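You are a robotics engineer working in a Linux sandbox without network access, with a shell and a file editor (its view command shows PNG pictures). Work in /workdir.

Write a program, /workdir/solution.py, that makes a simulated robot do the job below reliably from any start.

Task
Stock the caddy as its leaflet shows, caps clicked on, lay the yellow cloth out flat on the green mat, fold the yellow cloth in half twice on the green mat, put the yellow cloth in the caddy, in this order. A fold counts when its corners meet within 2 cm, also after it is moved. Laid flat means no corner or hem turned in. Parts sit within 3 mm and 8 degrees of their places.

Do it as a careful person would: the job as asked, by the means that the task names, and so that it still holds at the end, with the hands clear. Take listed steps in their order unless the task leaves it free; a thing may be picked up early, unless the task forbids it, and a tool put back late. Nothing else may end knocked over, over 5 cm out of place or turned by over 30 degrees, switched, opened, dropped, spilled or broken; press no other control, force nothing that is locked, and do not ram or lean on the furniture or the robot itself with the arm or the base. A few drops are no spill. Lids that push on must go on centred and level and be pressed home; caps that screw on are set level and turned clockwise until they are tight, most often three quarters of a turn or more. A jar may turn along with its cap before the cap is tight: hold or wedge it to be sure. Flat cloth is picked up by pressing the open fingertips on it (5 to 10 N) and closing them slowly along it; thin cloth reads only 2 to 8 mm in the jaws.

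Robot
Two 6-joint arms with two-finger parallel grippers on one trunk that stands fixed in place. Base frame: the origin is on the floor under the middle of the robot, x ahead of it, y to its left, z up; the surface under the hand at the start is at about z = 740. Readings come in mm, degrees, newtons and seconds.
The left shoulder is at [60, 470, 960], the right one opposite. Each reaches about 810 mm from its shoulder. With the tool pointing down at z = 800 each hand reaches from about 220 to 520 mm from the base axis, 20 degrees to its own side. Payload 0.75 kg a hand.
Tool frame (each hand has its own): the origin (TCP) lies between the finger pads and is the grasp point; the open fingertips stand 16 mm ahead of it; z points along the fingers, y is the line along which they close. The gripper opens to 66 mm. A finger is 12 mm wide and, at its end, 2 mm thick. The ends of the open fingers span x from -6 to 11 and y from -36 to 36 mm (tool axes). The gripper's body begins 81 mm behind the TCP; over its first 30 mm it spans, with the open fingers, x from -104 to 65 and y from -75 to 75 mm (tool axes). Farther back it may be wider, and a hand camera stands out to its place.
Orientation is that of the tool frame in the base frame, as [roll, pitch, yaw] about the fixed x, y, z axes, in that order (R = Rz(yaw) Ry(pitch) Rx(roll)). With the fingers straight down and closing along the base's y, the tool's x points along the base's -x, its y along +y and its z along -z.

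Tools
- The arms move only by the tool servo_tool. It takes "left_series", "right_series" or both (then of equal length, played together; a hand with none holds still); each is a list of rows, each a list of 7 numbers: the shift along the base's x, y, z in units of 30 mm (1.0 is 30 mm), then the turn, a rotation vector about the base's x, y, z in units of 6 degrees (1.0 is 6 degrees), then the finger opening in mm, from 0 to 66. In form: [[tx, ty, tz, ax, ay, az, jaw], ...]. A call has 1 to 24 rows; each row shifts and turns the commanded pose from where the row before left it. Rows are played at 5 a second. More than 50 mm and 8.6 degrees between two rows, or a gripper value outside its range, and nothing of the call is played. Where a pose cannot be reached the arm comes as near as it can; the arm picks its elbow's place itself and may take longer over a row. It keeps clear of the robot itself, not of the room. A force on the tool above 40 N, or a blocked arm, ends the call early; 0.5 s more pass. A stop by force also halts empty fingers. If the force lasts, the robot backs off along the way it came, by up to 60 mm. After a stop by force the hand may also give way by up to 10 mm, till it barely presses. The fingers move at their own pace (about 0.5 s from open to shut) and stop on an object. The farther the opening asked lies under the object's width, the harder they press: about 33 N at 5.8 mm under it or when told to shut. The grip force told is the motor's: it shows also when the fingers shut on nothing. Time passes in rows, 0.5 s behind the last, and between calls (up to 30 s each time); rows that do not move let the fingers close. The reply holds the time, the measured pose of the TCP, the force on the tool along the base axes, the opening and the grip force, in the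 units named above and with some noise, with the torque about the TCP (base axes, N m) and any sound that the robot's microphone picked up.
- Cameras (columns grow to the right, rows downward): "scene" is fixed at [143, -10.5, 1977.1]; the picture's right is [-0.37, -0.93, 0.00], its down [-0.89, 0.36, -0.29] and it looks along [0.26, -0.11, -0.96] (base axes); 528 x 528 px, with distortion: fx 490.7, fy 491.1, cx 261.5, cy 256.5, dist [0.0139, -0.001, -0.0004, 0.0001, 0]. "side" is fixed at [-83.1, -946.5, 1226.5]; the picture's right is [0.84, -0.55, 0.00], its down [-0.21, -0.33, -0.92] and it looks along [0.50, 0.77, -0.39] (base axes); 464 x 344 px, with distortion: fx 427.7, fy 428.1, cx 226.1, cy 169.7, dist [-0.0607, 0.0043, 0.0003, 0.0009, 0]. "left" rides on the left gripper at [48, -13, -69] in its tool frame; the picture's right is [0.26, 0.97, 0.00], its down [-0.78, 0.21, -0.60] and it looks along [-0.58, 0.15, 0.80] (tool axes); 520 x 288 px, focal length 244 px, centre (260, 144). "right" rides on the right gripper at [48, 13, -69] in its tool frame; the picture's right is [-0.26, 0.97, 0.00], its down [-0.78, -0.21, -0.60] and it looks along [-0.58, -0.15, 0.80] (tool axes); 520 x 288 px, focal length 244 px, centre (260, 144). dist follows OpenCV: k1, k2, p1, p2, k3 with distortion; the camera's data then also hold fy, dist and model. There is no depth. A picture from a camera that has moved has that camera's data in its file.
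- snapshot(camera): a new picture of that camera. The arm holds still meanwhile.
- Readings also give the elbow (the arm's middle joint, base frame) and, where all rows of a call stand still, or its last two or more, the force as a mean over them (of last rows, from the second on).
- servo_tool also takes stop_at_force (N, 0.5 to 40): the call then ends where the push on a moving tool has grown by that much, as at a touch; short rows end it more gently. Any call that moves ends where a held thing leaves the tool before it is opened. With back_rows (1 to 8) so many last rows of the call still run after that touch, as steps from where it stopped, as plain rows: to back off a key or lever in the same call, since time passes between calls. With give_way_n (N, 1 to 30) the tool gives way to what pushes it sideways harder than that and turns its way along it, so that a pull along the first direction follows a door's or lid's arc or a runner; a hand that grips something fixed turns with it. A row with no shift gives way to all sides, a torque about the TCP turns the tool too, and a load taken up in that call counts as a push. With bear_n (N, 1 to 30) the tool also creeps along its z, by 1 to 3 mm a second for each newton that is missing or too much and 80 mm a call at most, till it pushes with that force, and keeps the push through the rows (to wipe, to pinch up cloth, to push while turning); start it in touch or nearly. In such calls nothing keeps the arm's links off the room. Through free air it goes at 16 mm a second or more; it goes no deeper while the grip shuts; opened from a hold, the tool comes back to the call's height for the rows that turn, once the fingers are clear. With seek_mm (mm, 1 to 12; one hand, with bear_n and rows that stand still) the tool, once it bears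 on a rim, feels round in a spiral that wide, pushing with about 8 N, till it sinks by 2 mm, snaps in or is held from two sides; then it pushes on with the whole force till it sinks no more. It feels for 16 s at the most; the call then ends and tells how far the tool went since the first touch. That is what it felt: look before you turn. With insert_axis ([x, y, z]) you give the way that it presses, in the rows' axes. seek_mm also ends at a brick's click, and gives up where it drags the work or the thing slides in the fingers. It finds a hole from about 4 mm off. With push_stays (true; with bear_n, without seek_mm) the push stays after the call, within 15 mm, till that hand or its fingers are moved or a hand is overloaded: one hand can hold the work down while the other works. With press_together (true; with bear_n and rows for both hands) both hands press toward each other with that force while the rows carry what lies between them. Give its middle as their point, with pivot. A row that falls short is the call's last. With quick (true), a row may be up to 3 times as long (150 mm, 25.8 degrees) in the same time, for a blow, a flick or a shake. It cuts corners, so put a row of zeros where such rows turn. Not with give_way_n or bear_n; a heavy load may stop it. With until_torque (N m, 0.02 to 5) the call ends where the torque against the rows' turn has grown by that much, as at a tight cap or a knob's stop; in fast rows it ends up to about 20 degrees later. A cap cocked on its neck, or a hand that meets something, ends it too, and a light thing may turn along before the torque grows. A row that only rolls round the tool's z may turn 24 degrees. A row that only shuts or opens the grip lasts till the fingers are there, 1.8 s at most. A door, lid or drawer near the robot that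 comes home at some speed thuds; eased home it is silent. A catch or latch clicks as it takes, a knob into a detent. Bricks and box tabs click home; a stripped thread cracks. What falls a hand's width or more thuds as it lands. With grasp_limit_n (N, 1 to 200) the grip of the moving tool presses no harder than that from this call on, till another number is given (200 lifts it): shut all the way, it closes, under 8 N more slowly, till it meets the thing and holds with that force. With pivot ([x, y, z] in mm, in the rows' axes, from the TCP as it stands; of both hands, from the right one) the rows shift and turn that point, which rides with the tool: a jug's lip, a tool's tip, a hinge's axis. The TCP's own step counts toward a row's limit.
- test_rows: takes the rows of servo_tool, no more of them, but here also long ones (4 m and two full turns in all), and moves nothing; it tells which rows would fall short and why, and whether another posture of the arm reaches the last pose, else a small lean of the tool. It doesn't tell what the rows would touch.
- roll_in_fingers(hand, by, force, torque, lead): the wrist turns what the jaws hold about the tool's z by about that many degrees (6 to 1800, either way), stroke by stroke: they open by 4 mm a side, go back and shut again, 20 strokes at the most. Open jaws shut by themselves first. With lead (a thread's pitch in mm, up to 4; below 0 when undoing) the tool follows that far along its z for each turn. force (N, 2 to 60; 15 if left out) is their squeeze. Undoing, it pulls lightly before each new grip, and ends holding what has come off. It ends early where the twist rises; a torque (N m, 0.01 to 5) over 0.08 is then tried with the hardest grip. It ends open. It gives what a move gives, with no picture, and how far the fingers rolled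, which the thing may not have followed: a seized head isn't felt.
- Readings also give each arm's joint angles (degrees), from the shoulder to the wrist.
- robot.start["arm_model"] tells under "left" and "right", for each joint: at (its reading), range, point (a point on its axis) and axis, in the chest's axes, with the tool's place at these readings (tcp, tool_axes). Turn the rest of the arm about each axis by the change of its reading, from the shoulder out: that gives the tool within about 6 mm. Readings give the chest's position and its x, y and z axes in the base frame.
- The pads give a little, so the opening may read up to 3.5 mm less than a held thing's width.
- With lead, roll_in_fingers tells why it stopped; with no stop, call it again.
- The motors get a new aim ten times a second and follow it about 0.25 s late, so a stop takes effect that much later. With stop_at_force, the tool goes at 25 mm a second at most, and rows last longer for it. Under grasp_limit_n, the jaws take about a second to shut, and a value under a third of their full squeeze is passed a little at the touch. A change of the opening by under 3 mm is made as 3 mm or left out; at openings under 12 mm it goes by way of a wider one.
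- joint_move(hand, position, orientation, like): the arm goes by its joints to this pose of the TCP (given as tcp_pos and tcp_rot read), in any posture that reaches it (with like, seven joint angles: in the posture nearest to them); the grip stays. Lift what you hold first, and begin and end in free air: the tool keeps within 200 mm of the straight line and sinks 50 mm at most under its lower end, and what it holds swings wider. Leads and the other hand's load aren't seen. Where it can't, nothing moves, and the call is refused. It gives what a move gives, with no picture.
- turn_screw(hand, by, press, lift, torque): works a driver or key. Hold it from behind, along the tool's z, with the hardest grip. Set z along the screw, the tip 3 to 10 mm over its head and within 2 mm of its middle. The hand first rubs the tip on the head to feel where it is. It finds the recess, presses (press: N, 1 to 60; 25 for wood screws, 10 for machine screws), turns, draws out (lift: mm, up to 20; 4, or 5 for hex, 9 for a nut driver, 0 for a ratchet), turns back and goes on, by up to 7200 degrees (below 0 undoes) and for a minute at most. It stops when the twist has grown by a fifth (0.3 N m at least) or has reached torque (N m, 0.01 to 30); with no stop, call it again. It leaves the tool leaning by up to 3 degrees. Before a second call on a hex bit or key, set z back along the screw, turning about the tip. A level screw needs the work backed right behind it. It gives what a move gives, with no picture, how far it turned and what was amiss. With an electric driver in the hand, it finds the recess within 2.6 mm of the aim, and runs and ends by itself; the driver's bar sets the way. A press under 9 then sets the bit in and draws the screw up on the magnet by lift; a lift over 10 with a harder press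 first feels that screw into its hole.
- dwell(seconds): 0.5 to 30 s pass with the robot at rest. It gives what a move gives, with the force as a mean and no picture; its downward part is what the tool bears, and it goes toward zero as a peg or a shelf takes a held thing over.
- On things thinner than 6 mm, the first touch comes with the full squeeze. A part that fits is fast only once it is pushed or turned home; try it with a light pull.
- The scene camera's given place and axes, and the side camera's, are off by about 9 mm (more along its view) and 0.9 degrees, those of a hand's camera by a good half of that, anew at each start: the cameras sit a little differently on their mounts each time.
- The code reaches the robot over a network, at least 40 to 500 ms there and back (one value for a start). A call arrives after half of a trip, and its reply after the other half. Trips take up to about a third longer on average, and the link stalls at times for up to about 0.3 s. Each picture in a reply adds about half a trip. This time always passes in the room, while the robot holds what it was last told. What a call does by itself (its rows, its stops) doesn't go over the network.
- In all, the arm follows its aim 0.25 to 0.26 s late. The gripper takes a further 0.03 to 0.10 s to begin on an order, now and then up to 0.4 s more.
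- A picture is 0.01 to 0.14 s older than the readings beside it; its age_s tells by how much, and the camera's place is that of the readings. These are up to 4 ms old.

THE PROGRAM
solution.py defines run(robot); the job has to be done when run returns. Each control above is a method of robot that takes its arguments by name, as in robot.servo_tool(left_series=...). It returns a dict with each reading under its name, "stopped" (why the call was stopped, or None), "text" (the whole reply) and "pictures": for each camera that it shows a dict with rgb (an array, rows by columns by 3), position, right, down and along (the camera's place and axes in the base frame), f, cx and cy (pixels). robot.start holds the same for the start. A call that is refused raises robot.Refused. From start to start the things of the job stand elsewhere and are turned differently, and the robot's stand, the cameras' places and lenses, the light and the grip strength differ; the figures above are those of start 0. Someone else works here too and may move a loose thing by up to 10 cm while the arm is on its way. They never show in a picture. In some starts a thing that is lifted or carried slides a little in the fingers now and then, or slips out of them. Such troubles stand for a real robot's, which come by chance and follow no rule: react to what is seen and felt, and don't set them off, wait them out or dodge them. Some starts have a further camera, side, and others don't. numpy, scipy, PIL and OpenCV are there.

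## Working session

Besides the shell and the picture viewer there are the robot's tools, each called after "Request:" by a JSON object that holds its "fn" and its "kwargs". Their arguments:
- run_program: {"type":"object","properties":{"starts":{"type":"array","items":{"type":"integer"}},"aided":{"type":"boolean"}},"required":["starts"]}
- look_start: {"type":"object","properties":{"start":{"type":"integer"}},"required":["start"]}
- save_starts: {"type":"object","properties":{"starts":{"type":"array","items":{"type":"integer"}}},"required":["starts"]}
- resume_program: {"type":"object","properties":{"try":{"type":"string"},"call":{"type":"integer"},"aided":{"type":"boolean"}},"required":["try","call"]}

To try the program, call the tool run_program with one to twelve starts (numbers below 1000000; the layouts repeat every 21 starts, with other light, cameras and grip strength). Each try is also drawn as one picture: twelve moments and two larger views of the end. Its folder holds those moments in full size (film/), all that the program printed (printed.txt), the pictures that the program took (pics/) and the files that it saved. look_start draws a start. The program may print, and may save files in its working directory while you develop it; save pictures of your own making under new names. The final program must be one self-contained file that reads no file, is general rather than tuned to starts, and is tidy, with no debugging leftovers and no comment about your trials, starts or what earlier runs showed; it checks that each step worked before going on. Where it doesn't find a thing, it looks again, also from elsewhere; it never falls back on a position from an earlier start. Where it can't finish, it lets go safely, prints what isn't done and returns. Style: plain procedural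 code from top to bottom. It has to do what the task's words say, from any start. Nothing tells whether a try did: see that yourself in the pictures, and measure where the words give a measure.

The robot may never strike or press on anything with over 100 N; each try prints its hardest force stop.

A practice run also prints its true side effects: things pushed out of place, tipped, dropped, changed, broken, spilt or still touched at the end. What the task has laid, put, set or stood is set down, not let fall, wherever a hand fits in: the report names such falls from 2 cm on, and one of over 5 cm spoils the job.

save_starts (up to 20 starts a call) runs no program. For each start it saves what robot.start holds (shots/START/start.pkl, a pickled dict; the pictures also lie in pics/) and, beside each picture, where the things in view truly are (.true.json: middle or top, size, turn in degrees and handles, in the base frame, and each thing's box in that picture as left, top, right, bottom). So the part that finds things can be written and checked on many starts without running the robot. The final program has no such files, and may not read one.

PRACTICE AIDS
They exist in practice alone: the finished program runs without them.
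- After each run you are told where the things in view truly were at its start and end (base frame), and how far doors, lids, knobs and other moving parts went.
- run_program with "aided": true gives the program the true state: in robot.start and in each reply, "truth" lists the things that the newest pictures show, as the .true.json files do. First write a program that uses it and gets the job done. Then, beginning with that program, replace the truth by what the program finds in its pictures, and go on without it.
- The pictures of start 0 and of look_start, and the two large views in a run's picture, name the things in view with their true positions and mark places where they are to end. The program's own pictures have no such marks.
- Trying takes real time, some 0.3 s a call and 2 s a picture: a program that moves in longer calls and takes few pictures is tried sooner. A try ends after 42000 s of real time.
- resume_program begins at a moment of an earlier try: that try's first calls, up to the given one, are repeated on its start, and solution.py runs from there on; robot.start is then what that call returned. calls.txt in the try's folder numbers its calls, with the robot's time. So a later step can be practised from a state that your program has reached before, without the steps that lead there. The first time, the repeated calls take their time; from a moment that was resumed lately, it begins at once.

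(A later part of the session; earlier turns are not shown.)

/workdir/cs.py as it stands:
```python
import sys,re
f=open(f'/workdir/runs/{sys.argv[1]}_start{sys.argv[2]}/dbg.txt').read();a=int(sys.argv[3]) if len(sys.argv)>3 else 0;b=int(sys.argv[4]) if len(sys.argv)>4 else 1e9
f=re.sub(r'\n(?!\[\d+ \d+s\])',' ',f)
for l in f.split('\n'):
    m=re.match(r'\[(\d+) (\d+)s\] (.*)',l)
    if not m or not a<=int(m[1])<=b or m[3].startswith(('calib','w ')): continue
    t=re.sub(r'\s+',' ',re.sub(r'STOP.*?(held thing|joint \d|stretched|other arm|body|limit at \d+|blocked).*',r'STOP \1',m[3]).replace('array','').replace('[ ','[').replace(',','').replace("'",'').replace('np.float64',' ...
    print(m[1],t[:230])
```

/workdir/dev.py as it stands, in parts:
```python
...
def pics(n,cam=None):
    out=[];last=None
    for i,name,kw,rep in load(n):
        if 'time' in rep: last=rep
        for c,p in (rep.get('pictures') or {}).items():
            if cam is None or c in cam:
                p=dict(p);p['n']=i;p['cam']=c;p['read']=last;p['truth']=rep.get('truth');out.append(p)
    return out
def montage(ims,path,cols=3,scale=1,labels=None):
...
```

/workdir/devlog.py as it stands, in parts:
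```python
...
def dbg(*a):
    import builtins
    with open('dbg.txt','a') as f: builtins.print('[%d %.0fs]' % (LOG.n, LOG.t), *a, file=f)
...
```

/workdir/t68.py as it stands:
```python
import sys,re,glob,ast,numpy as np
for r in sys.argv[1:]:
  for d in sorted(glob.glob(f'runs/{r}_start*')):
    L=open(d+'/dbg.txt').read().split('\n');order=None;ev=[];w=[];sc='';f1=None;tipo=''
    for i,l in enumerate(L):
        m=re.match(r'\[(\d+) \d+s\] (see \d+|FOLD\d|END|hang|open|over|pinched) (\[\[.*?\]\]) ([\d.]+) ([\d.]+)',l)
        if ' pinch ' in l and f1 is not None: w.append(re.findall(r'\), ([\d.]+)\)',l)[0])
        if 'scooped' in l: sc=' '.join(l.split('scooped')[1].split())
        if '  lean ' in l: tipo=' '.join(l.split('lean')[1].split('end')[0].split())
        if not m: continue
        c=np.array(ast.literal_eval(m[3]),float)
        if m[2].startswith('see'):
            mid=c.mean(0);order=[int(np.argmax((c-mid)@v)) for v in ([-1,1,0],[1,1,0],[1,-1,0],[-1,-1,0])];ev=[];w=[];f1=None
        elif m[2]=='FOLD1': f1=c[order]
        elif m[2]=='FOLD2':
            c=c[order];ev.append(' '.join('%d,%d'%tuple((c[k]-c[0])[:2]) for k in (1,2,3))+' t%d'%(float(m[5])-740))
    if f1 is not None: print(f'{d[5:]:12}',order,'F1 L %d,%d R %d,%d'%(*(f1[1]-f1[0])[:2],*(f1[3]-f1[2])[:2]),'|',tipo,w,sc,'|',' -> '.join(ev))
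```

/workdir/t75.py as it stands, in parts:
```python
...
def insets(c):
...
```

```bash
cd /workdir && python3 t68.py 050 053 054; python3 t73.py 050 053 054 | cut -c1-200
```

```text
050_start1   [3, 2, 1, 0] F1 L 1,9 R 0,-6 | 0 tip [ 3.5 35.2 0. ] ['5.2', '4.2'] [-1.6 10.9 -0.6] | 2,9 4,24 6,20 t19 -> 2,7 6,8 10,3 t21
050_start10  [3, 0, 1, 2] F1 L -12,-6 R -1,-2 | 5 tip [ 5.2 36.2 0. ] ['4.6', '4.8'] [5. 6.6 1.7] | -3,2 4,11 -1,11 t21 -> -1,2 4,0 4,-6 t22
050_start11  [1, 2, 3, 0] F1 L 2,2 R -2,-2 | 5 tip [ 7.6 32.9 0. ] ['4.3', '4.3'] [4.1 8.1 2.9] | 0,4 4,21 2,16 t20 -> -1,3 4,7 2,1 t27
050_start15  [1, 2, 3, 0] F1 L 3,1 R -3,0 | 0 tip [ 3.4 35.3 0. ] ['3.1', '4.1'] [1.8 9.7 0.4] | 2,1 -1,24 -10,16 t19 -> 2,3 0,11 -4,-2 t26
050_start17  [2, 1, 0, 3] F1 L -4,-2 R -26,23 | 0 tip [ 3. 35.9 0. ] ['6.0', '4.4'] [1.2 9. 0.7] | 2,2 -2,30 -20,-1 t21 -> 1,4 -3,17 -24,-11 t25
050_start19  [1, 0, 3, 2] F1 L -7,-1 R 13,5 | 0 tip [ 3. 36.7 0. ] ['4.6', '4.2'] [4.9 6.6 1.8] | -7,2 -12,21 -3,11 t29 -> -6,3 -6,9 2,-5 t31
050_start2   [2, 3, 0, 1] F1 L 1,-10 R -1,3 | 0 tip [ 3. 35.4 0. ] ['5.0', '4.7'] [0.3 8.6 0.5] | -1,-6 -2,16 1,7 t19 -> -1,-3 -6,8 -4,-4 t28
050_start3   [3, 2, 1, 0] F1 L -4,1 R 13,-8 | 5 tip [ 2.5 33.1 0. ] ['8.3', '3.2'] [-0. 10.2 -1. ] | -5,1 -21,5 -15,5 t28 -> -3,1 -17,5 -9,4 t27
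050_start5   [1, 0, 3, 2] F1 L -1,-32 R -1,0 | 0 tip [ 1.5 35. 0. ] ['4.2', '4.2'] [3.6 6.6 0. ] | -2,-30 -3,12 -2,7 t20 -> -6,-27 0,6 1,2 t25
050_start6   [1, 2, 3, 0] F1 L -2,-2 R -2,-1 | 0 tip [ 2.7 34. 0. ] ['5.0', '4.5'] [-1.8 10.3 -1.1] | -1,-1 1,18 -2,15 t20 -> -2,2 0,7 14,-25 t30
050_start7   [1, 2, 3, 0] F1 L 4,1 R -2,-5 | 0 tip [ 2.7 34.5 0. ] ['4.8', '4.8'] [ 1.1 8.4 -2.9] | 4,0 -2,11 1,10 t20 -> 2,3 -5,1 2,-1 t22
050_start9   [2, 3, 0, 1] F1 L 2,-6 R 2,2 | 0 tip [ 3.6 36. 0. ] ['4.2', '4.9'] [ 1.2 9.1 -1. ] | 2,-4 4,15 3,10 t18 -> 1,-1 -1,7 -2,2 t23
053_start43  [1, 2, 3, 0] F1 L 3,2 R -1,-10 | 0 tip [-4.3 34.9 0. ] ['3.5', '9.4'] [2.7 7. 1. ] | 2,2 -38,-4 -20,8 t24 -> 1,3 -31,-1 -13,7 t25
053_start46  [3, 0, 1, 2] F1 L 3,2 R -6,-3 | 0 tip [ 2.6 32.6 0. ] ['4.8', '4.4'] [3.8 7.6 1.9] | 3,2 2,13 -1,5 t21 -> 2,4 3,5 0,-3 t26
053_start47  [0, 3, 2, 1] F1 L -2,-5 R -1,-1 | 0 tip [ 1.9 33.3 0. ] ['4.5', '10.4'] [-0.3 7.7 -0.7] | 2,1 6,4 7,-4 t18 -> 0,2 2,1 5,-16 t24
053_start48  [3, 0, 1, 2] F1 L -1,0 R 3,-8 | 0 tip [ 5.4 37.1 0. ] ['4.5', '4.8'] [ 1.5 8.5 -2.2] | -2,1 4,6 5,3 t18 -> -1,2 4,2 5,-2 t21
053_start49  [2, 3, 0, 1] F1 L 8,-5 R -1,6 | 0 tip [ 3.5 36.5 0. ] ['4.2', '11.0'] [ 0.5 9. -0.3] | 4,-3 3,8 -10,-1 t22 -> 2,1 -1,7 -7,-12 t28
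053_start50  [1, 2, 3, 0] F1 L 2,-1 R -1,-1 | 0 tip [ 3. 33.8 0. ] ['4.8', '5.1'] [ 0.9 9.6 -0.5] | 2,-2 0,4 -6,3 t20 -> 1,2 1,0 -1,-5 t21
053_start54  [1, 0, 3, 2] F1 L 3,3 R 4,-5 | 0 tip [ 2.5 36. 0. ] ['4.9', '4.1'] [-0.9 9.2 0.3] | 1,4 1,14 2,5 t21 -> 1,5 1,7 3,-3 t20
053_start56  [1, 0, 3, 2] F1 L 7,8 R -2,-3 | 0 tip [ 3.4 36.7 0. ] ['3.6', '4.4'] [ 0.3 9.4 -2.4] | 8,8 16,8 15,2 t17 -> 8,2 16,-3 16,-11 t22
053_start57  [3, 0, 1, 2] F1 L 18,14 R -3,-4 | 0 tip [ 2.8 34.8 0. ] ['7.2', '4.6'] [5.1 6.5 0.5] | 16,16 11,25 9,19 t22 -> 18,16 15,15 14,9 t26
053_start58  [2, 1, 0, 3] F1 L 2,1 R 2,-1 | 0 tip [ 0.8 34.2 0. ] ['7.1', '9.2'] [3.8 7.9 0.8] | 2,0 -7,16 -13,4 t21 -> 1,3 -9,12 -11,-3 t29
053_start61  [3, 0, 1, 2] F1 L 8,9 R -4,-1 | 0 tip [ 3.6 35. 0. ] ['4.4', '4.4'] [8.9 4.4 2.6] | 11,13 15,23 3,15 t24 -> 14,14 15,21 8,16 t26
054_start42  [1, 2, 3, 0] F1 L -16,11 R -1,-6 | 0 tip [ 1.6 35.4 0. ] ['6.1', '4.2'] [5.6 7.3 2.8] | -15,11 -7,21 -6,16 t20 -> -7,8 2,8 2,4 t28
054_start65  [1, 0, 3, 2] F1 L 15,11 R -3,-7 | 0 tip [ 1.2 35.2 0. ] ['8.6', '4.7'] [1.5 8.7 1. ] | 16,12 -6,5 9,15 t28 -> 1,4 -7,-3 -1,1 t25
054_start69  [0, 3, 2, 1] F1 L 3,-10 R 13,5 | 0 tip [-0.9 34.6 0. ] ['3.2', '10.8'] [ 0.3 8.8 -0. ] | 4,-7 -8,16 0,4 t26 -> 2,-4 -9,11 3,-10 t30
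054_start75  [0, 1, 2, 3] F1 L -10,3 R -1,-7 | 0 tip [ 0.5 35.5 0. ] ['8.5', '2.6'] [1.1 8.4 0.2] | -11,8 -13,10 11,-163 t32 -> -11,11 -15,14 19,-138 t51
054_start78  [0, 3, 2, 1] F1 L -29,15 R -8,-10 | 0 tip [ 0.8 35.9 0. ] ['8.7', '2.3'] [2.1 7.1 1.2] | -28,15 -9,13 7,-110 t44 -> -29,20 -12,15 4,-103 t39
054_start79  [2, 1, 0, 3] F1 L 4,-10 R 11,12 | 0 tip [ 1.9 31.9 0. ] ['5.1', '3.5'] [4.7 7.1 1.5] | 4,-12 -20,17 -11,-7 t27 -> 5,-15 -21,15 -6,-13 t31
054_start80  [0, 3, 2, 1] F1 L 3,-2 R -3,3 | 0 tip [ 0.7 35.3 0. ] ['3.0', '10.3'] [ 1.8 9.6 -1.1] | 3,-3 -5,11 -13,-2 t22 -> 1,1 -6,9 -4,-11 t31
054_start83  [3, 0, 1, 2] F1 L 15,12 R -5,-7 | 0 tip [ 1.1 35.9 0. ] ['4.5', '4.8'] [-0.4 8.7 0.3] | 15,12 15,25 12,23 t21 -> 16,12 18,13 18,8 t23
050_start1   ear NL z [2 3 1 1] sides [291, 293, 292, 283] diag NL-FR 401 FL-NR 418 top 8 | F1 L 1,9 R 0,-6 [1 4 5 1] 5.7 [292. 300. 292. 289.] [-17]
050_start10  ear NL z [12 22  4  1] sides [283, 286, 290, 292] diag NL-FR 413 FL-NR 401 top 22 | F1 L -12,-6 R -1,-2 [ 1 27  6  1] 7.2 [296. 291. 298. 302.] [0, 11]
050_start11  ear NL z [1 1 1 5] sides [293, 294, 293, 294] diag NL-FR 412 FL-NR 419 top 6 | F1 L 2,2 R -2,-2 [1 2 2 1] 5.1 [297. 297. 296. 299.] [-13, -6]
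050_start15  ear NL z [1 1 1 1] sides [294, 291, 297, 294] diag NL-FR 415 FL-NR 416 top 8 | F1 L 3,1 R -3,0 [1 3 4 1] 5.0 [299. 291. 296. 300.] [-1]
050_start17  ear FL z [ 1 11  1  1] sides [288, 288, 285, 280] diag NL-FR 412 FL-NR 395 top 16 | F1 L -4,-2 R -26,23 [ 2 12  4  8] 14.7 [288. 295. 302. 297.] [-47, -40, -47, -39, -28, -17]
050_start19  ear NL z [13  1 19  1] sides [291, 290, 282, 285] diag NL-FR 405 FL-NR 406 top 19 | F1 L -7,-1 R 13,5 [ 1  3 18  7] 8.7 [286. 293. 290. 297.] [24, -8, -4, -1]
050_start2   ear FL z [1 1 1 1] sides [290, 288, 292, 293] diag NL-FR 416 FL-NR 407 top 10 | F1 L 1,-10 R -1,3 [1 2 9 8] 6.5 [295. 295. 292. 300.] [-8]
050_start3   ear NL z [13  1  9  1] sides [285, 286, 280, 291] diag NL-FR 392 FL-NR 415 top 13 | F1 L -4,1 R 13,-8 [ 1  9 14 11] 9.6 [288. 297. 294. 294.] [-21, -23, -23, -23]
050_start5   ear NL z [9 1 1 5] sides [292, 266, 295, 295] diag NL-FR 417 FL-NR 393 top 15 | F1 L -1,-32 R -1,0 [1 4 2 1] 8.8 [297. 287. 298. 306.] [18, 24, 24]
050_start6   ear NL z [1 9 2 1] sides [294, 290, 296, 297] diag NL-FR 417 FL-NR 415 top 13 | F1 L -2,-2 R -2,-1 [ 2 11  4  1] 5.2 [297. 295. 296. 298.] [2]
050_start7   ear NL z [1 1 1 1] sides [296, 292, 294, 296] diag NL-FR 412 FL-NR 420 top 11 | F1 L 4,1 R -2,-5 [2 3 2 1] 6.3 [299. 296. 292. 299.] [-9, -7]
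050_start9   ear FL z [2 1 1 1] sides [292, 286, 290, 293] diag NL-FR 412 FL-NR 408 top 9 | F1 L 2,-6 R 2,2 [1 2 2 1] 7.0 [294. 293. 297. 300.] [17, 9, -9, 7, 6, -4]
053_start43  ear NL z [ 1  7 11  5] sides [287, 286, 292, 291] diag NL-FR 404 FL-NR 413 top 12 | F1 L 3,2 R -1,-10 [ 7  8 18  4] 7.4 [300. 295. 287. 295.] 284.0 [2. 8. 5. 7.] [-43, -31, -28, -33, -16,
053_start46  ear NL z [1 5 4 6] sides [297, 297, 290, 292] diag NL-FR 414 FL-NR 417 top 8 | F1 L 3,2 R -6,-3 [2 4 6 3] 3.0 [294. 298. 298. 295.] 292.0 [2. 2. 0. 3.] [18, 0, -2]
053_start47  ear FL z [ 1 11  7  1] sides [290, 286, 293, 291] diag NL-FR 408 FL-NR 412 top 11 | F1 L -2,-5 R -1,-1 [ 5 16  9  8] 5.4 [299. 294. 295. 297.] 286.0 [6. 2. 6. 4.] [21, -4, 4]
053_start48  ear NL z [ 1  1 10  1] sides [293, 289, 291, 296] diag NL-FR 409 FL-NR 417 top 10 | F1 L -1,0 R 3,-8 [ 4  6 15  5] 4.9 [297. 296. 296. 299.] 289.0 [3. 4. 5. 4.] [31, 36, 21, -7]
053_start49  ear FL z [9 1 1 1] sides [293, 291, 293, 288] diag NL-FR 415 FL-NR 408 top 13 | F1 L 8,-5 R -1,6 [1 1 2 1] 5.6 [292. 295. 293. 297.] 288.0 [5. 6. 3. 4.] [-7]
053_start50  ear NL z [1 1 1 1] sides [295, 287, 292, 297] diag NL-FR 412 FL-NR 415 top 9 | F1 L 2,-1 R -1,-1 [1 2 2 1] 6.0 [297. 291. 293. 296.] 285.0 [5. 5. 4. 5.] [-8, -2]
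053_start54  ear NL z [ 1  1 13  1] sides [293, 294, 289, 293] diag NL-FR 407 FL-NR 419 top 13 | F1 L 3,3 R 4,-5 [ 1  2 14  5] 4.0 [294. 298. 297. 297.] 290.0 [4. 6. 4. 2.] [4, -12]
053_start56  ear NL z [3 2 3 1] sides [295, 292, 294, 286] diag NL-FR 405 FL-NR 420 top 10 | F1 L 7,8 R -2,-3 [5 6 6 3] 4.7 [295. 294. 295. 294.] 284.0 [5. 3. 2. 7.] [-11, -15]
053_start57  ear NL z [1 1 1 2] sides [282, 296, 287, 282] diag NL-FR 394 FL-NR 417 top 9 | F1 L 18,14 R -3,-4 [8 5 2 1] 13.0 [293. 299. 296. 300.] 281.0 [ 5. 6. 3. 13.] [-58, -66, -57, -52, -35, -23]
053_start58  ear FL z [4 8 1 2] sides [293, 291, 282, 290] diag NL-FR 406 FL-NR 413 top 15 | F1 L 2,1 R 2,-1 [ 1 12  3  1] 7.6 [287. 289. 298. 298.] 281.0 [4. 8. 4. 4.] [10, -1, 7, 7]
053_start61  ear FL z [ 1 18  1  2] sides [287, 288, 294, 295] diag NL-FR 417 FL-NR 406 top 18 | F1 L -6,-12 R 0,3 [ 1 24  3  1] 7.2 [299. 298. 293. 301.] 287.0 [5. 5. 8. 4.] [-17, -11]
053_start61  ear NL z [1 1 1 1] sides [289, 287, 294, 294] diag NL-FR 411 FL-NR 411 top 8 | F1 L 8,9 R -4,-1 [11  8  2  1] 6.0 [295. 295. 292. 298.] 288.0 [6. 5. 4. 1.] [20, 0, 0]
054_start42  ear NL z [ 5 10  1  1] sides [295, 293, 297, 291] diag NL-FR 413 FL-NR 418 top 10 | F1 L -16,11 R -1,-6 [1 9 3 1] 4.5 [297. 298. 296. 290.] 289.0 [4. 3. 5. 4.] [-1, -4]
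054_start65  ear NL z [ 7 10  1  9] sides [291, 283, 292, 291] diag NL-FR 403 FL-NR 416 top 13 | F1 L 15,11 R -3,-7 [ 1 13  8  4] 8.3 [294. 291. 286. 299.] 286.0 [4. 7. 6. 3.] [-14, -22, -13]
054_start69  ear FL z [1 9 1 1] sides [293, 289, 295, 297] diag NL-FR 413 FL-NR 416 top 9 | F1 L 3,-10 R 13,5 [ 6 16  2  6] 8.0 [296. 296. 296. 300.] 286.0 [4. 9. 2. 4.] [-51, -35, -7, 2]
054_start75  ear FL z [ 1 11  1  1] sides [287, 283, 295, 292] diag NL-FR 406 FL-NR 412 top 11 | F1 L -10,3 R -1,-7 [ 1 11  3  3] 5.6 [295. 289. 289. 299.] 287.0 [2. 6. 2. 6.] [6]
054_start78  ear FL z [5 4 1 1] sides [294, 294, 292, 293] diag NL-FR 418 FL-NR 411 top 9 | F1 L -29,15 R -8,-10 [1 5 3 9] 6.6 [299. 296. 295. 297.] 290.0 [7. 3. 3. 3.] [-62, -44, -31, -18, -6]
054_start79  ear FL z [ 2 10  2 12] sides [287, 293, 291, 281] diag NL-FR 409 FL-NR 405 top 14 | F1 L 4,-10 R 11,12 [ 1 13  3  1] 6.3 [285. 299. 287. 295.] 283.0 [9. 4. 2. 4.] [-8, -8, -4]
054_start80  ear FL z [1 1 1 1] sides [293, 294, 294, 285] diag NL-FR 416 FL-NR 408 top 7 | F1 L 3,-2 R -3,3 [2 2 2 1] 6.5 [294. 300. 295. 294.] 285.0 [8. 7. 5. 2.] [29, 58, 58, 47, 32, -8]
054_start83  ear NL z [1 1 1 1] sides [291, 287, 293, 290] diag NL-FR 405 FL-NR 416 top 10 | F1 L 15,12 R -5,-7 [4 2 1 1] 6.9 [296. 292. 295. 299.] 285.0 [7. 4. 4. 8.] [-23, -19, -18, -2, -3, -10]
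```

```bash
cd /workdir && cat > t77.py <<'E'
from offl import *
run='runs/056_start83'
P=pics(run,['left','right'])
ims=[];lab=[]
for p in P:
    if 20<=p['n']<=41:
        ims.append(p['rgb'].copy());lab.append(str(p['n'])+p['cam'])
montage(ims,'v/a.jpg',cols=3,labels=lab)
E
python3 t77.py
```

```text
(no output)
```

View /workdir/v/a.jpg

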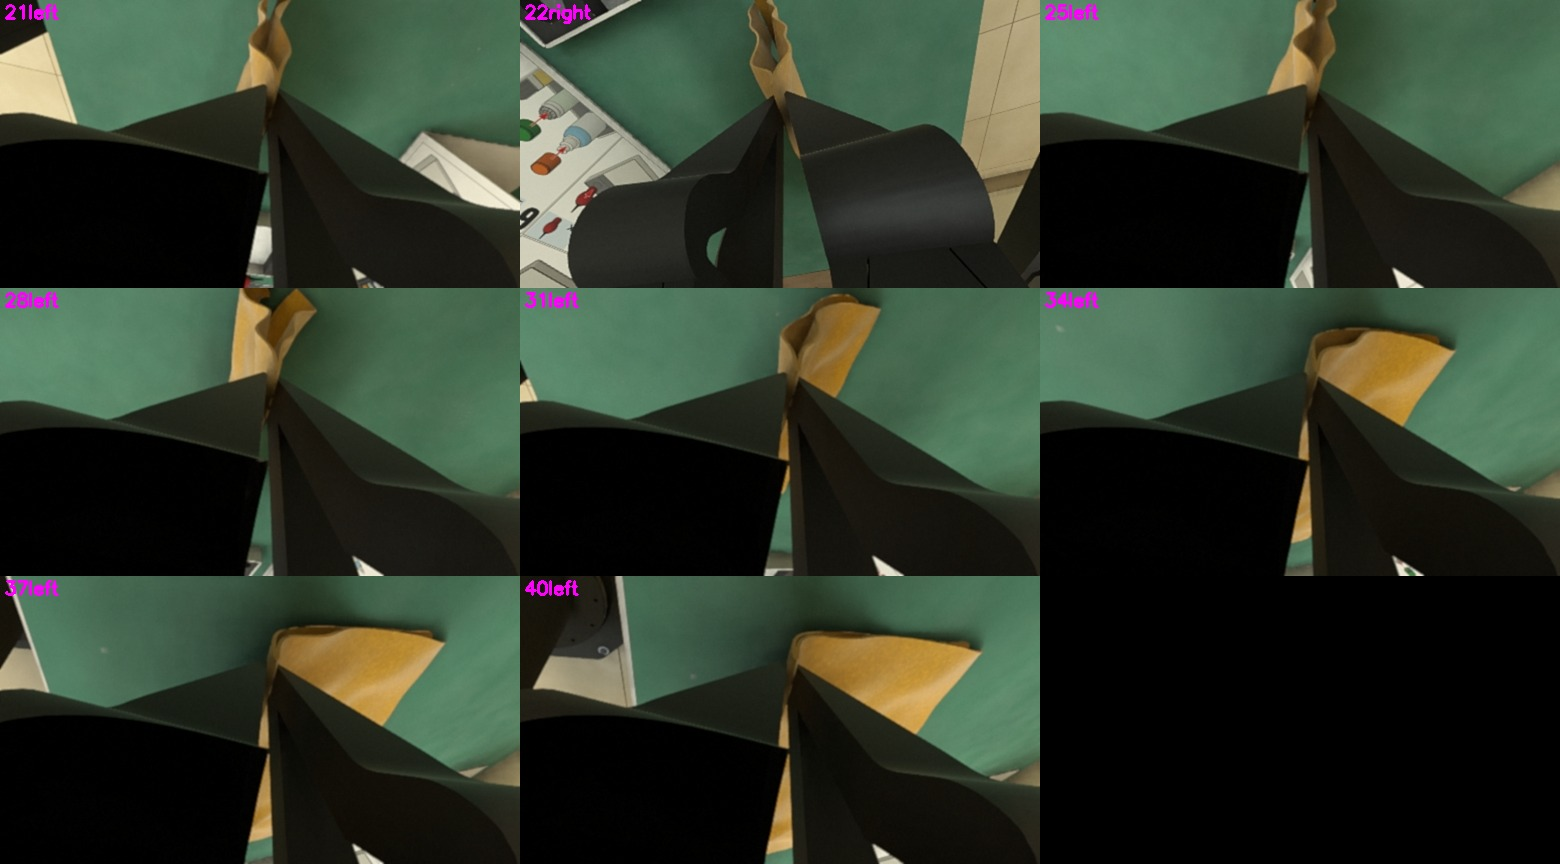

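```bash
cd /workdir && cat t76.py | head -40; python3 t76.py 053 054 2>&1 | cut -c1-170 | head -230
```

```text
# history of insets of the worst corner over nearly flat looks, with the action between
import sys,re,glob,ast,numpy as np
exec(open('t75.py').read().split('rows=[]')[0])
for r in sys.argv[1:]:
  for d in sorted(glob.glob(f'runs/{r}_start*')):
    L=re.sub(r'\n(?!\[\d+ \d+s\])',' ',open(d+'/dbg.txt').read()).split('\n');H=[];act='';c=None
    for l in L:
        if '  rub ' in l and c is not None:
            p=np.array([float(x) for x in re.findall(r'\[([^\[\]]*)\]',l)[-1].split()]);act+='r%d'%np.linalg.norm(c[:,:2]-p[:2],axis=1).argmin()
        elif ' slid ' in l and 'r' not in act[-2:]: act+='s'
        elif ' pinch ' in l and c is not None:
            act+='P'+''.join(str(k) for x in re.findall(r'array\(\[(.*?)\]',l) for k in range(4) if np.linalg.norm((np.array(eval('['+x+']'))-c[k])[:2])<62)
        m=re.match(r'\[(\d+) \d+s\] (see \d+|FOLD1) (\[\[.*?\]\]) ([\d.]+) ([\d.]+)',l)
        if not m: continue
        if m[2]=='FOLD1': break
        c=np.array(ast.literal_eval(m[3]),float)
        if float(m[4])>=0.95: H.append((act,insets(c),c[:,2]-740,[('N' if c[k,0]<c[:,0].mean() else 'F') for k in range(4)]));act=''
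    if len(H)>1:
        for k in range(4):
            if max(h[1][k] for h in H)>=13: print(f'{d[5:]:12} c{k}',' '.join(f'<{h[0] if i else ""}> {h[1][k]:.0f}{"^%d"%h[2][k] if h[2][k]>4 else ""}{h[3][k]}' for i,h in enumerate(H)))
053_start43  c1 <> 23N <r1> 17N <r1> 14N <s> 16N <PP12P2P203P1P23s> 6N <r3> 6N
053_start43  c3 <> 22^14F <r1> 16^15F <r1> 14^15F <s> 14^15F <PP12P2P203P1P23s> 15^13F <r3> 7^11F
053_start46  c2 <> 29N <r2> 10N <s> 2^6N
053_start47  c0 <> 38N <r0> 6N <r1> 5N
053_start47  c1 <> 9N <r0> 19N <r1> 1N
053_start50  c3 <> 24F <s> 7F
053_start54  c0 <> 17F <r0> 2F
053_start57  c1 <> 72^5F <r3> 72^5F <s> 63^5F <P32s> 1F <r3> 1F <r3> 2F <s> 3F <s> 1F <P01s> 9F <r3> 7F <r3> 7F
053_start57  c3 <> 46N <r3> 46N <s> 44N <P32s> 75^15N <r3> 64N <r3> 64N <s> 62N <s> 55N <P01s> 42N <r3> 31N <r3> 18N
053_start61  c3 <> 16^15F <r3> 10^18F
054_start64  c1 <> 27F <r1> 21F <r1> 20F <r1> 18F <r1> 15F <P32s> 20F <r1> 20F <r1> 20F <r1> 20F <r1> 20F <s> 20F <s> 20F <P03s> 21F <r1> 18F <r1> 20F
054_start64  c3 <> 2N <r1> 2N <r1> 2N <r1> 1N <r1> 1N <P32s> 5N <r1> 5N <r1> 5N <r1> 5N <r1> 5N <s> 2N <s> 1N <P03s> 15^10N <r1> 15^10N <r1> 12^11N
054_start65  c3 <> 23F <r3> 11F
054_start66  c0 <> 32F <r0> 30F <r0> 30F <r0> 30F <r0> 34F <s> 27F <s> 25F <P12s> 26F <r0> 27F <r0> 27F <r0> 28F <r0> 26F <s> 26F <s> 23F
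054_start68  c3 <> 50F <r3> 43F <r3> 43F <r3> 44F <r3> 32F <P01s> 24F <r3> 17F <r3> 14F
054_start69  c2 <> 2F <r3P01sss> 18F <P32s> 5F
054_start69  c3 <> 56^9F <r3P01sss> 28^20F <P32s> 0^9F
054_start78  c1 <> 40N <s> 25N <r1> 15N <r1> 3N
054_start80  c2 <> 53F <s> 65F <r2> 65F <r2> 61F <s> 41F <P01s> 1F
054_start81  c1 <> 5F <r3> 2F <r3> 2F <r3> 2F <r3> 2F <s> 2F <P10s> 54N <r1> 39N <r1> 36N <r1> 36N <r1> 23N <s> 33N <s> 25N
054_start81  c3 <> 47N <r3> 32N <r3> 39N <r3> 41N <r3> 40N <s> 27N <P10s> 23F <r1> 20F <r1> 23F <r1> 23F <r1> 24F <s> 21F <s> 22F
054_start83  c1 <> 29F <sP32sP01P32P2sss> 7F
```

```bash
cd /workdir && sed -n 1,25p t75.py; cat > t78.py <<'E'
# corner defect histories with face up (+/-) and z
import sys,re,glob,ast,numpy as np
exec(open('t75.py').read().split('rows=[]')[0])
for r in sys.argv[1:]:
  for d in sorted(glob.glob(f'runs/{r}_start*')):
    L=re.sub(r'\n(?!\[\d+ \d+s\])',' ',open(d+'/dbg.txt').read()).split('\n');H=[];act='';c=None
    for l in L:
        if '  rub ' in l and c is not None: act+='r'
        elif ' slid ' in l and 'r' not in act[-1:]: act+='s'
        elif ' pinch ' in l and c is not None:
            act+='P'+''.join(str(k) for x in re.findall(r'array\(\[(.*?)\]',l) for k in range(4) if np.linalg.norm((np.array(eval('['+x+']'))-c[k])[:2])<62)
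        m=re.match(r'\[(\d+) \d+s\] (see \d+|FOLD1) (\[\[.*?\]\]) ([\d.]+) ([\d.]+)',l)
        if not m: continue
        if m[2]=='FOLD1': break
        c=np.array(ast.literal_eval(m[3]),float)
        if float(m[4])>=0.9: H.append((act,insets(c),c[:,2]-740,'+' if np.cross(c[2]-c[0],c[3]-c[1])[2]>0 else '-',m[1]));act=''
    for k in range(4):
        if sum(12<=h[1][k]<=35 for h in H)>=3: print(f'{d[5:]:12} c{k}',' '.join(f'<{h[0] if i else h[4]}>{h[3]}{h[1][k]:.0f}^{h[2][k]:.0f}' for i,h in enumerate(H)))
E
python3 t78.py 032 038 050 053 054; grep -n "def rub_corner" -A12 src_053/fold.py
```

```text
# for each own corner: pinches near it before the first nearly flat state, and its inset there
import sys,re,glob,ast,numpy as np
ideal=np.array([[0,0],[1,0],[1,1],[0,1.]])*294
def insets(c):
    best=None
    for flip in (1,-1):
        for skip in ((0,),(1,),(2,),(3,),(1,3),(0,2)):
            k=[i for i in range(4) if i not in skip];a=ideal*[1,flip];A=a[k]-a[k].mean(0);B=c[k,:2]-c[k,:2].mean(0)
            th=np.arctan2((A[:,0]*B[:,1]-A[:,1]*B[:,0]).sum(),(A*B).sum());R=np.array([[np.cos(th),-np.sin(th)],[np.sin(th),np.cos(th)]])
            q=(a-a[k].mean(0))@R.T+c[k,:2].mean(0);d=np.linalg.norm(q-c[:,:2],axis=1);cost=np.sqrt(d+1).sum()
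            if best is None or cost<best[0]: best=(cost,d)
    return best[1]
rows=[]
for r in sys.argv[1:]:
  for d in sorted(glob.glob(f'runs/{r}_start*')):
    L=re.sub(r'\n(?!\[\d+ \d+s\])',' ',open(d+'/dbg.txt').read()).split('\n');c=None;near=[[] for _ in range(4)];out=None;rounds=0
    for l in L:
        if ' pinch ' in l and c is not None and out is None:
            rounds+=1
            for x,w in zip(re.findall(r'array\(\[(.*?)\]',l),re.findall(r'\), ([\d.]+)\)',l)):
                p=np.array(eval('['+x+']'))
                for k in range(4):
                    dist=np.linalg.norm((p-c[k])[:2])
                    if dist<62: near[k].append(f'{rounds}:{dist:.0f}/{float(w):.0f}')
        m=re.match(r'\[(\d+) \d+s\] (see \d+|FOLD1) (\[\[.*?\]\]) ([\d.]+) ([\d.]+)',l)
032_start25  c3 <407>-14^1 <s>-17^1 <s>-16^1 <P21>-33^1 <s>-19^1 <s>-5^1
032_start30  c1 <302>+61^11 <s>+28^11 <s>+28^11 <s>+17^14 <P32s>+15^14 <s>+13^14
038_start3   c1 <97>+14^17 <s>+14^17 <s>+13^17 <P12s>+25^16 <s>+11^17 <s>+12^17
038_start3   c3 <97>+12^12 <s>+12^12 <s>+12^12 <P12s>+8^17 <s>+11^17 <s>+10^17
050_start17  c3 <135>+13^1 <s>+15^1 <r>+7^1 <s>+17^1 <r>+17^1 <P23s>+58^1 <s>+41^1 <r>+38^1 <r>+27^1 <s>+14^1
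050_start3   c1 <186>+29^7 <s>+16^9 <r>+16^9 <r>+16^9
050_start5   c0 <104>+28^2 <r>+30^1 <r>+29^1
053_start43  c1 <512>-1^1 <s>-0^1 <s>-1^1 <P10s>-23^1 <r>-17^1 <r>-14^1 <s>-16^1 <PP12P2P203P1P23s>-6^1 <r>-6^1
053_start43  c3 <512>-41^9 <s>-48^11 <s>-42^9 <P10s>-22^14 <r>-16^15 <r>-14^15 <s>-14^15 <PP12P2P203P1P23s>-15^13 <r>-7^11
054_start64  c1 <157>-18^1 <s>-37^1 <s>-27^1 <r>-21^1 <r>-20^1 <r>-18^1 <r>-15^1 <P32s>-20^1 <r>-20^1 <r>-20^1 <r>-20^1 <r>-20^1 <s>-20^1 <s>-20^1 <P03s>-21^1 <r>-18^1 <r>-20^1
054_start64  c3 <157>-10^1 <s>-14^1 <s>-2^1 <r>-2^1 <r>-2^1 <r>-1^1 <r>-1^1 <P32s>-5^1 <r>-5^1 <r>-5^1 <r>-5^1 <r>-5^1 <s>-2^1 <s>-1^1 <P03s>-15^10 <r>-15^10 <r>-12^11
054_start66  c0 <131>+32^1 <r>+30^1 <r>+30^1 <r>+30^1 <r>+34^1 <s>+27^1 <s>+25^1 <P12s>+26^1 <r>+27^1 <r>+27^1 <r>+28^1 <r>+26^1 <s>+26^1 <s>+23^1 <P03>+38^1
054_start68  c3 <166>+58^1 <s>+56^1 <s>+50^1 <r>+43^1 <r>+43^1 <r>+44^1 <r>+32^1 <P01s>+24^1 <r>+17^1 <r>+14^1
054_start81  c1 <173>-2^1 <s>-5^1 <r>-2^1 <r>-2^1 <r>-2^1 <r>-2^1 <s>-2^1 <P10>-80^1 <s>-54^1 <r>-39^1 <r>-36^1 <r>-36^1 <r>-23^1 <s>-33^1 <s>-25^1 <P23>-40^1
054_start81  c3 <173>-33^1 <s>-47^2 <r>-32^1 <r>-39^1 <r>-41^1 <r>-40^1 <s>-27^1 <P10>-34^1 <s>-23^1 <r>-20^1 <r>-23^1 <r>-23^1 <r>-24^1 <s>-21^1 <s>-22^1 <P23>-36^3
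146:def rub_corner(tips, gaps):
147-    """Rubs the bluntest corner inwards, which rolls out what is tucked under it, and then outwards."""
148-    tip, gap = tips[gaps.argmax()], gaps.max()
149-    inward = unit(tips.mean(0) - tip)
150-    stroke = [tip + by * inward for by in (12, 2 * gap + 28, -10)]
151-    dbg("  rub", gaps.round(), tip.round())
152-    slide({min(HANDS, key=lambda hand: stance(hand, stroke, radial(hand, tip))): stroke}, 4)
153-
154-
155-def lift_and_lay(views, middle, chart, avoided, one_handed):
156-    """Takes the cloth by a hem, or else by one tip, and lays it down more open.
157-
158-    Returns the places to keep off next time, and the direction in which it was laid if both hands did so."""
```

```bash
cd /workdir && cat src/motion.py; cat build.py; cat exp/log.py 2>/dev/null | head -80; ls exp
```

```text
# ---------------------------------------------------------------- moving the arms

PLAY = np.array([0.05, 0.55, 0.45, 0.15, 0.15, 0.0])  # how far each joint trails its command through friction
STIFFNESS = np.array([5.0, 5, 4, 2.5, 2, 2.5])  # N m for each degree that a joint is held back


class Stuck(Exception):
    """The step at hand cannot be carried on."""


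def call(tool, **arguments):
    try:
        reply = getattr(S["robot"], tool)(**arguments)
    except S["robot"].Refused as refusal:
        raise Stuck(f"{tool} was refused: {refusal}")
    if "time" in reply:
        S["reading"] = reply
    return reply


def reading(hand, name):
    return S["reading"][f"{hand}_{name}"]


def read_joints(hand):
    mirror = 1 if hand == "right" else -1
    return np.delete(reading(hand, "joint angles"), 2) * np.array([mirror, 1, 1, mirror, 1, mirror])


def tool_pose(hand):
    """Where the tool truly is: the readings with the calibration applied."""
    q, model = read_joints(hand), S["model"][hand]
    p, R = chain(hand, q + model[:6])[2]
    return p + model[6:9] + reading(hand, "tcp_pos") - chain(hand, q)[2][0], R


def true_joints(hand):
    return joints_at(hand, tool_pose(hand), read_joints(hand))


def joints_at(hand, pose, near=None):
    return joints_for(hand, (pose[0] - S["model"][hand][6:9], pose[1]), near)


def wrist_span(hand, pose):
    return np.linalg.norm(pose[0] - HAND_LENGTH * pose[1][:, 2] - SHOULDER[hand] - S["model"][hand][6:9])


def reachable(hand, pose):
    return within_limits(hand, joints_at(hand, pose))


def command_for(hand, q):
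    """The pose to ask for so that the joints stand at q, against their friction and the push that is wanted."""
    axes, points, (tcp, _) = chain(hand, q)
    give = np.cross(axes, tcp - points) @ S["push"][hand] / 1000 / STIFFNESS
    return chain(hand, q - S["model"][hand][:6] + PLAY * S["play"][hand] + give)[2]


def rows_for(hand, joints, push=None):
    """Rows that lead a hand from where it is through these joint angles, building up a push (N) on the way."""
    q, rows = true_joints(hand), []
    last = command_for(hand, q)
    pushes = np.linspace(S["push"][hand], np.zeros(3) if push is None else push, len(joints) + 1)[1:]
    for goal, S["push"][hand] in zip(joints, pushes):
        S["play"][hand] = np.clip(S["play"][hand] + (goal - q) / 0.15, -1, 1)
        q, pose = goal, command_for(hand, goal)
        rows.append(np.r_[(pose[0] - last[0]) / 30, turn_vector(pose[1] @ last[1].T) / 6, S["jaw"][hand]])
        last = pose
    return np.array(rows)


def send(rows, **options):
    """Plays rows for one hand or both. True if all of them ran."""
    count = len(next(iter(rows.values())))
    split = {hand: [] for hand in rows}
    for i in range(count):
        parts = max(int(max(np.linalg.norm(r[i, :3]) * 30 / 49, np.linalg.norm(r[i, 3:6]) * 6 / 8.4)) + 1
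                    for r in rows.values())
        for hand, r in rows.items():
            split[hand] += [[float(v) for v in (*(r[i, :6] / parts), r[i, 6])]] * parts
    for first in range(0, len(next(iter(split.values()))), 24):
        series = {hand + "_series": r[first:first + 24] for hand, r in split.items()}
        reply = call("servo_tool", **series, **options)
        S["sounds"] += " ".join(str(value) for key, value in reply.items() if "sound" in key or "heard" in key)
        if reply["stopped"] or any("out of reach" in key for key in reply):
            dbg("STOP", reply["stopped"], [(k, v) for k, v in reply.items() if "out of reach" in k])
            for hand in rows:
                S["play"][hand], S["push"][hand] = np.zeros(6), np.zeros(3)
            return False
    return True


def steps_between(a, b, step):
    turned = np.linalg.norm(turn_vector(b[1] @ a[1].T))
    return int(max(np.linalg.norm(b[0] - a[0]) / step, turned / min(7.0, step / 3))) + 1


def follow(paths, step=38.0, jaws=None, rest=0, push=None, **options):
    """Moves hands in straight lines through their lists of poses, in time with each other, then rests for some rows."""
    S["jaw"].update(jaws or {})
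    last = {hand: tool_pose(hand) for hand in paths}
    joints = {hand: [true_joints(hand)] for hand in paths}
    for goals in zip(*paths.values()):
        goals = dict(zip(paths, goals))
        count = max(steps_between(last[hand], goals[hand], step) for hand in paths)
        for hand in paths:
            for k in range(1, count + 1):
                joints[hand].append(joints_at(hand, blend(last[hand], goals[hand], k / count), joints[hand][-1]))
        last = goals
    return send({hand: rows_for(hand, q[1:] + q[-1:] * rest, push) for hand, q in joints.items()}, **options)


def go(hand, *poses, jaw=None, **options):
    return follow({hand: poses}, jaws=None if jaw is None else {hand: jaw}, **options)


def sweep(goals):
    """Moves hands by their joints, straight from where these stand to where they must. True if all rows ran."""
    ends = {hand: (true_joints(hand), joints_at(hand, pose)) for hand, pose in goals.items()}
    count = 1
    for hand, (a, b) in ends.items():
        way = [chain(hand, a + (b - a) * s)[2] for s in np.linspace(0, 1, 7)]
        count = max(count, int(6 * max(max(np.linalg.norm(v[0] - u[0]) / 44,
                                           np.linalg.norm(turn_vector(v[1] @ u[1].T)) / 7.8)
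                                       for u, v in zip(way, way[1:]))) + 1)
    shares = np.arange(1, count + 1)[:, None] / count
    return send({hand: rows_for(hand, a + (b - a) * shares) for hand, (a, b) in ends.items()})


def swing(goals, jaw=None):
    """Moves hands through free air by their joints, which also unwinds the wrists. True if they have got there."""
    def astray(hand):
        return np.abs(true_joints(hand) - joints_at(hand, goals[hand])).max()

    if jaw is not None:
        S["jaw"].update({hand: jaw for hand in goals})
    if goals and not sweep(goals):
        for hand in [*goals, *goals]:
            if astray(hand) > 4:
                sweep({hand: goals[hand]})
    for hand in goals:
        if astray(hand) > 25:
            q = joints_at(hand, goals[hand]) - S["model"][hand][:6]
            p, R = chain(hand, q)[2]
            mirror = 1 if hand == "right" else -1
            like = np.insert(q * np.array([mirror, 1, 1, mirror, 1, mirror]), 2, 0.0)
            try:
                call("joint_move", hand=hand, position=p.tolist(), like=like.tolist(),
                     orientation=Rotation.from_matrix(R).as_euler("xyz", degrees=True).tolist())
            except Stuck:
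                return False
    return all(astray(hand) < 8 for hand in goals)


def press(hands, force):
    """Has hands that touch something bear straight down on it with this force, without sliding."""
    return send({hand: rows_for(hand, [true_joints(hand)] * 3, -force * UP) for hand in hands})


def still(hands, jaws, **options):
    """Rows that only work the fingers, one for each opening in `jaws`."""
    for hand in hands:
        S["jaw"][hand] = jaws[-1]
    return send({hand: np.c_[np.zeros((len(jaws), 6)), jaws] for hand in hands}, **options)


def shifted(pose, by):
    return pose[0] + by, pose[1]


def pose_with(point, place, R):
    """The pose that brings a point given in the tool's frame to a place."""
    return place - R @ point, R

import sys,pickle,base64
args=sys.argv[1:];extra=''
if '--resume' in args:
    i=args.index('--resume');rest=args[i+1:];args=args[:i];sts=[]
    for run,n in zip(rest[::2],map(int,rest[1::2])):
        with open(f'/workdir/runs/{run}/state.pkl','rb') as f:
            while True:
                try: k,v=pickle.load(f)
                except EOFError: break
                if k<=n: st=v
        sts.append((float([l for l in open(f'/workdir/runs/{run}/calls.txt') if l.split()[0]==str(n)][0].split()[1]),st))
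    extra=f'\n_STATE={base64.b64encode(pickle.dumps(sts))!r}\n'
s=''.join(open(f).read()+'\n' for f in args)+extra+open('/workdir/devlog.py').read()
compile(s,'solution.py','exec')
open('/workdir/solution.py','w').write(s)
_v.py
c1.py
c2.py
c3.py
c4.py
c5.py
c6.py
c7.py
c8.py
c9.py
cf.py
cl.py
cloth_021.py
cloth_022.py
cloth_032.py
cloth_038.py
cloth_050.py
e1.py
e2.py
e3.py
e4.py
e5.py
e6.py
e7.py
f10.py
f11.py
f12.py
f13.py
f2.py
f20.py
f3.py
f4.py
f5.py
f6.py
f7.py
f8.py
f9.py
fold_021.py
fold_022.py
fold_032.py
fold_038.py
fold_050.py
g1.py
g2.py
h1.py
h2.py
lib0.py
tab.py
tr.py
```

```bash
cd /workdir && cat src/kin.py; python3 cs.py 038 3 85 125 | cut -c1-200; python3 cs.py 050 5 95 150 | cut -c1-200
```

```text
from itertools import product

import numpy as np
import cv2
from scipy import ndimage
from scipy.optimize import least_squares
from scipy.spatial.transform import Rotation

# Lengths are in mm and angles in degrees. A pose is a pair (position, rotation matrix).

HANDS = ("left", "right")
TABLE = 740.0
UP = np.array([0.0, 0.0, 1.0])
SHOULDER = {"left": np.array([60.0, 470.0, 960.0]), "right": np.array([60.0, -470.0, 960.0])}
UPPER_ARM = np.array([59.55, 0.0, 300.0])
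FOREARM = 300.0
HAND_LENGTH = 199.7
FLANGE_TO_TOOL = np.array([[0.0, 0, 1], [0, 1, 0], [-1, 0, 0]])
JOINT_LOW = np.array([-170, -100, 20, -170, -100, -170])
JOINT_HIGH = np.array([170, 67, 172, 170, 122, 170])
OPEN = 66.0
TIP = 16.0

S = {}  # what the program knows at the moment: readings, commands, calibration, places of things


# ---------------------------------------------------------------- geometry and kinematics

def unit(v):
    return np.asarray(v, float) / max(np.linalg.norm(v), 1e-9)


def wrap(angle):
    return (angle + 180.0) % 360.0 - 180.0


def heading(v):
    return np.degrees(np.arctan2(v[1], v[0]))


def towards(angle):
    return np.array([np.cos(np.radians(angle)), np.sin(np.radians(angle)), 0.0])


def at(xy, z):
    return np.array([xy[0], xy[1], z], float)


def turn(vector):
    return cv2.Rodrigues(np.radians(np.asarray(vector, float)))[0]


def turn_vector(R):
    return Rotation.from_matrix(R).as_rotvec(degrees=True)


def tool_frame(azimuth, lean, roll=0.0):
    """Fingers leaning from straight down towards azimuth; without roll they close along a level line."""
    return turn([0, 0, azimuth]) @ turn([0, -lean, 0]) @ turn([0, 0, roll]) @ np.diag([-1.0, 1, -1])


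def chain(hand, q):
    """Axes of the six joints, a point on each, and the tool's pose."""
    R = turn([0, 0, q[0]])
    axes = [UP, R[:, 1], R[:, 1]]
    elbow = SHOULDER[hand] + R @ turn([0, q[1], 0]) @ UPPER_ARM
    R = R @ turn([0, q[1] + q[2] - 90, 0])
    wrist = elbow + FOREARM * R[:, 0]
    axes.append(R[:, 0])
    R = R @ turn([q[3], 0, 0])
    axes.append(R[:, 1])
    R = R @ turn([0, q[4], 0]) @ turn([q[5], 0, 0])
    axes.append(R[:, 0])
    points = [SHOULDER[hand], SHOULDER[hand], elbow, wrist, wrist, wrist]
    return np.array(axes), np.array(points), (wrist + HAND_LENGTH * R[:, 0], R @ FLANGE_TO_TOOL)


def joints_for(hand, pose, near=None):
    """Joint angles for a pose, elbow up, with the wrist turned nearest to `near`."""
    p, R = pose
    d = p - HAND_LENGTH * R[:, 2] - SHOULDER[hand]
    upper, span = np.linalg.norm(UPPER_ARM), np.linalg.norm(d)
    rise = np.degrees(np.arctan2(d[2], np.hypot(d[0], d[1])))
    at_shoulder = np.degrees(np.arccos(np.clip((upper**2 + span**2 - FOREARM**2) / (2 * upper * span), -1, 1)))
    at_wrist = np.degrees(np.arccos(np.clip((FOREARM**2 + span**2 - upper**2) / (2 * FOREARM * span), -1, 1)))
    q0 = heading(d)
    q1 = np.degrees(np.arctan2(UPPER_ARM[2], UPPER_ARM[0])) - rise - at_shoulder
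    q2 = at_wrist - rise + 90 - q1
    M = (turn([0, 0, q0]) @ turn([0, at_wrist - rise, 0])).T @ R @ FLANGE_TO_TOOL.T
    q3, q5 = np.degrees([np.arctan2(M[1, 0], -M[2, 0]), np.arctan2(M[0, 1], M[0, 2])])
    q4 = np.degrees(np.arccos(np.clip(M[0, 0], -1, 1)))
    options = [np.array([q0, q1, q2, q3, q4, q5]), np.array([q0, q1, q2, q3 + 180, -q4, q5 + 180])]
    if near is None:
        options[1][3:] = wrap(options[1][3:])
        return min(options, key=lambda q: abs(q[3]))
    return min((near + wrap(q - near) for q in options), key=lambda q: np.abs(q - near).sum())


def within_limits(hand, q):
    read = q - S["model"][hand][:6]
    return bool(np.all(read >= JOINT_LOW) and np.all(read <= JOINT_HIGH))


def blend(a, b, s):
    return a[0] + s * (b[0] - a[0]), turn(s * turn_vector(b[1] @ a[1].T)) @ a[1]
85 see 3 [[628 108 757|438 166 760|425 -112 741|691 -73 749]] 0.76 777.0 [65.6 65.8]
85 area 0.8 flaw 20.9 [275. 255. 236. 301.]
91 slid [(left ([1.9 -0.7 1.3])) (right ([-1.6 -1.1 -1.7]))]
97 see 4 [[621 106 741|381 176 757|377 -112 741|669 -87 752]] 0.92 771.0 [66.0 66.0]
97 area 0.96 flaw 19.8 [306. 269. 275. 308.]
103 STOP limit at 40
103 slid [(left ([-41.3 -16.3 1.7]))]
109 see 5 [[618 103 742|381 176 757|377 -112 741|669 -87 752]] 0.92 764.0 [66.0 66.0]
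109 area 0.96 flaw 24.2 [304. 268. 279. 307.]
115 slid [(left ([4.6 1.4 0.9])) (right ([1.6 -2.3 -1.5]))]
121 see 6 [[594 125 742|335 177 757|336 -111 741|626 -84 752]] 0.94 761.0 [66.0 66.0]
121 area 0.98 flaw 19.7 [299. 270. 292. 307.]
121 hem 33 True
121 grips [(left ([363. 167.]) -90) (right ([370. -89.]) 82)]
124 lost 0
98 slid [(left ([3.7 0.2 0.8])) (right ([3.9 -0.4 -0.9]))]
104 see 4 [[597 139 742|306 163 750|307 -130 744|602 -126 741]] 0.99 756.0 [66.1 65.8]
104 area 1.03 flaw 11.1 [298. 287. 299. 305.]
104 rub [3. 6. 5. 11.|301. 172. 740.]
110 slid [(left ([1.6 0.6 0.9]))]
116 see 5 [[586 148 741|296 178 748|296 -116 745|590 -117 741]] 1.0 754.0 [66.1 65.8]
116 area 1.03 flaw 9.2 [297. 287. 299. 306.]
116 rub [4. 6. 8. 9.|291. 185. 740.]
122 slid [(left ([4.1 -1.7 0.7]))]
128 see 6 [[578 158 741|287 189 749|286 -106 745|581 -108 741]] 1.0 755.0 [65.8 65.8]
128 area 1.03 flaw 8.8 [297. 287. 298. 306.]
131 lost 0
137 pinch [(left ([431.3 169.6 740. ]) 2.5) (right ([433.9 -97.6 739. ]) 2.5)]
149 FOLD1 [[438 242 744|439 274 741|442 -22 741|443 -22 742]] 0.51 757.0 [65.5 65.5]
149 area 0 flaw 5.2 [149. 297. 148. 300.|[294.0 -30.0|443.0 -25.0|439.0 272.0|291.0 271.0]]
```

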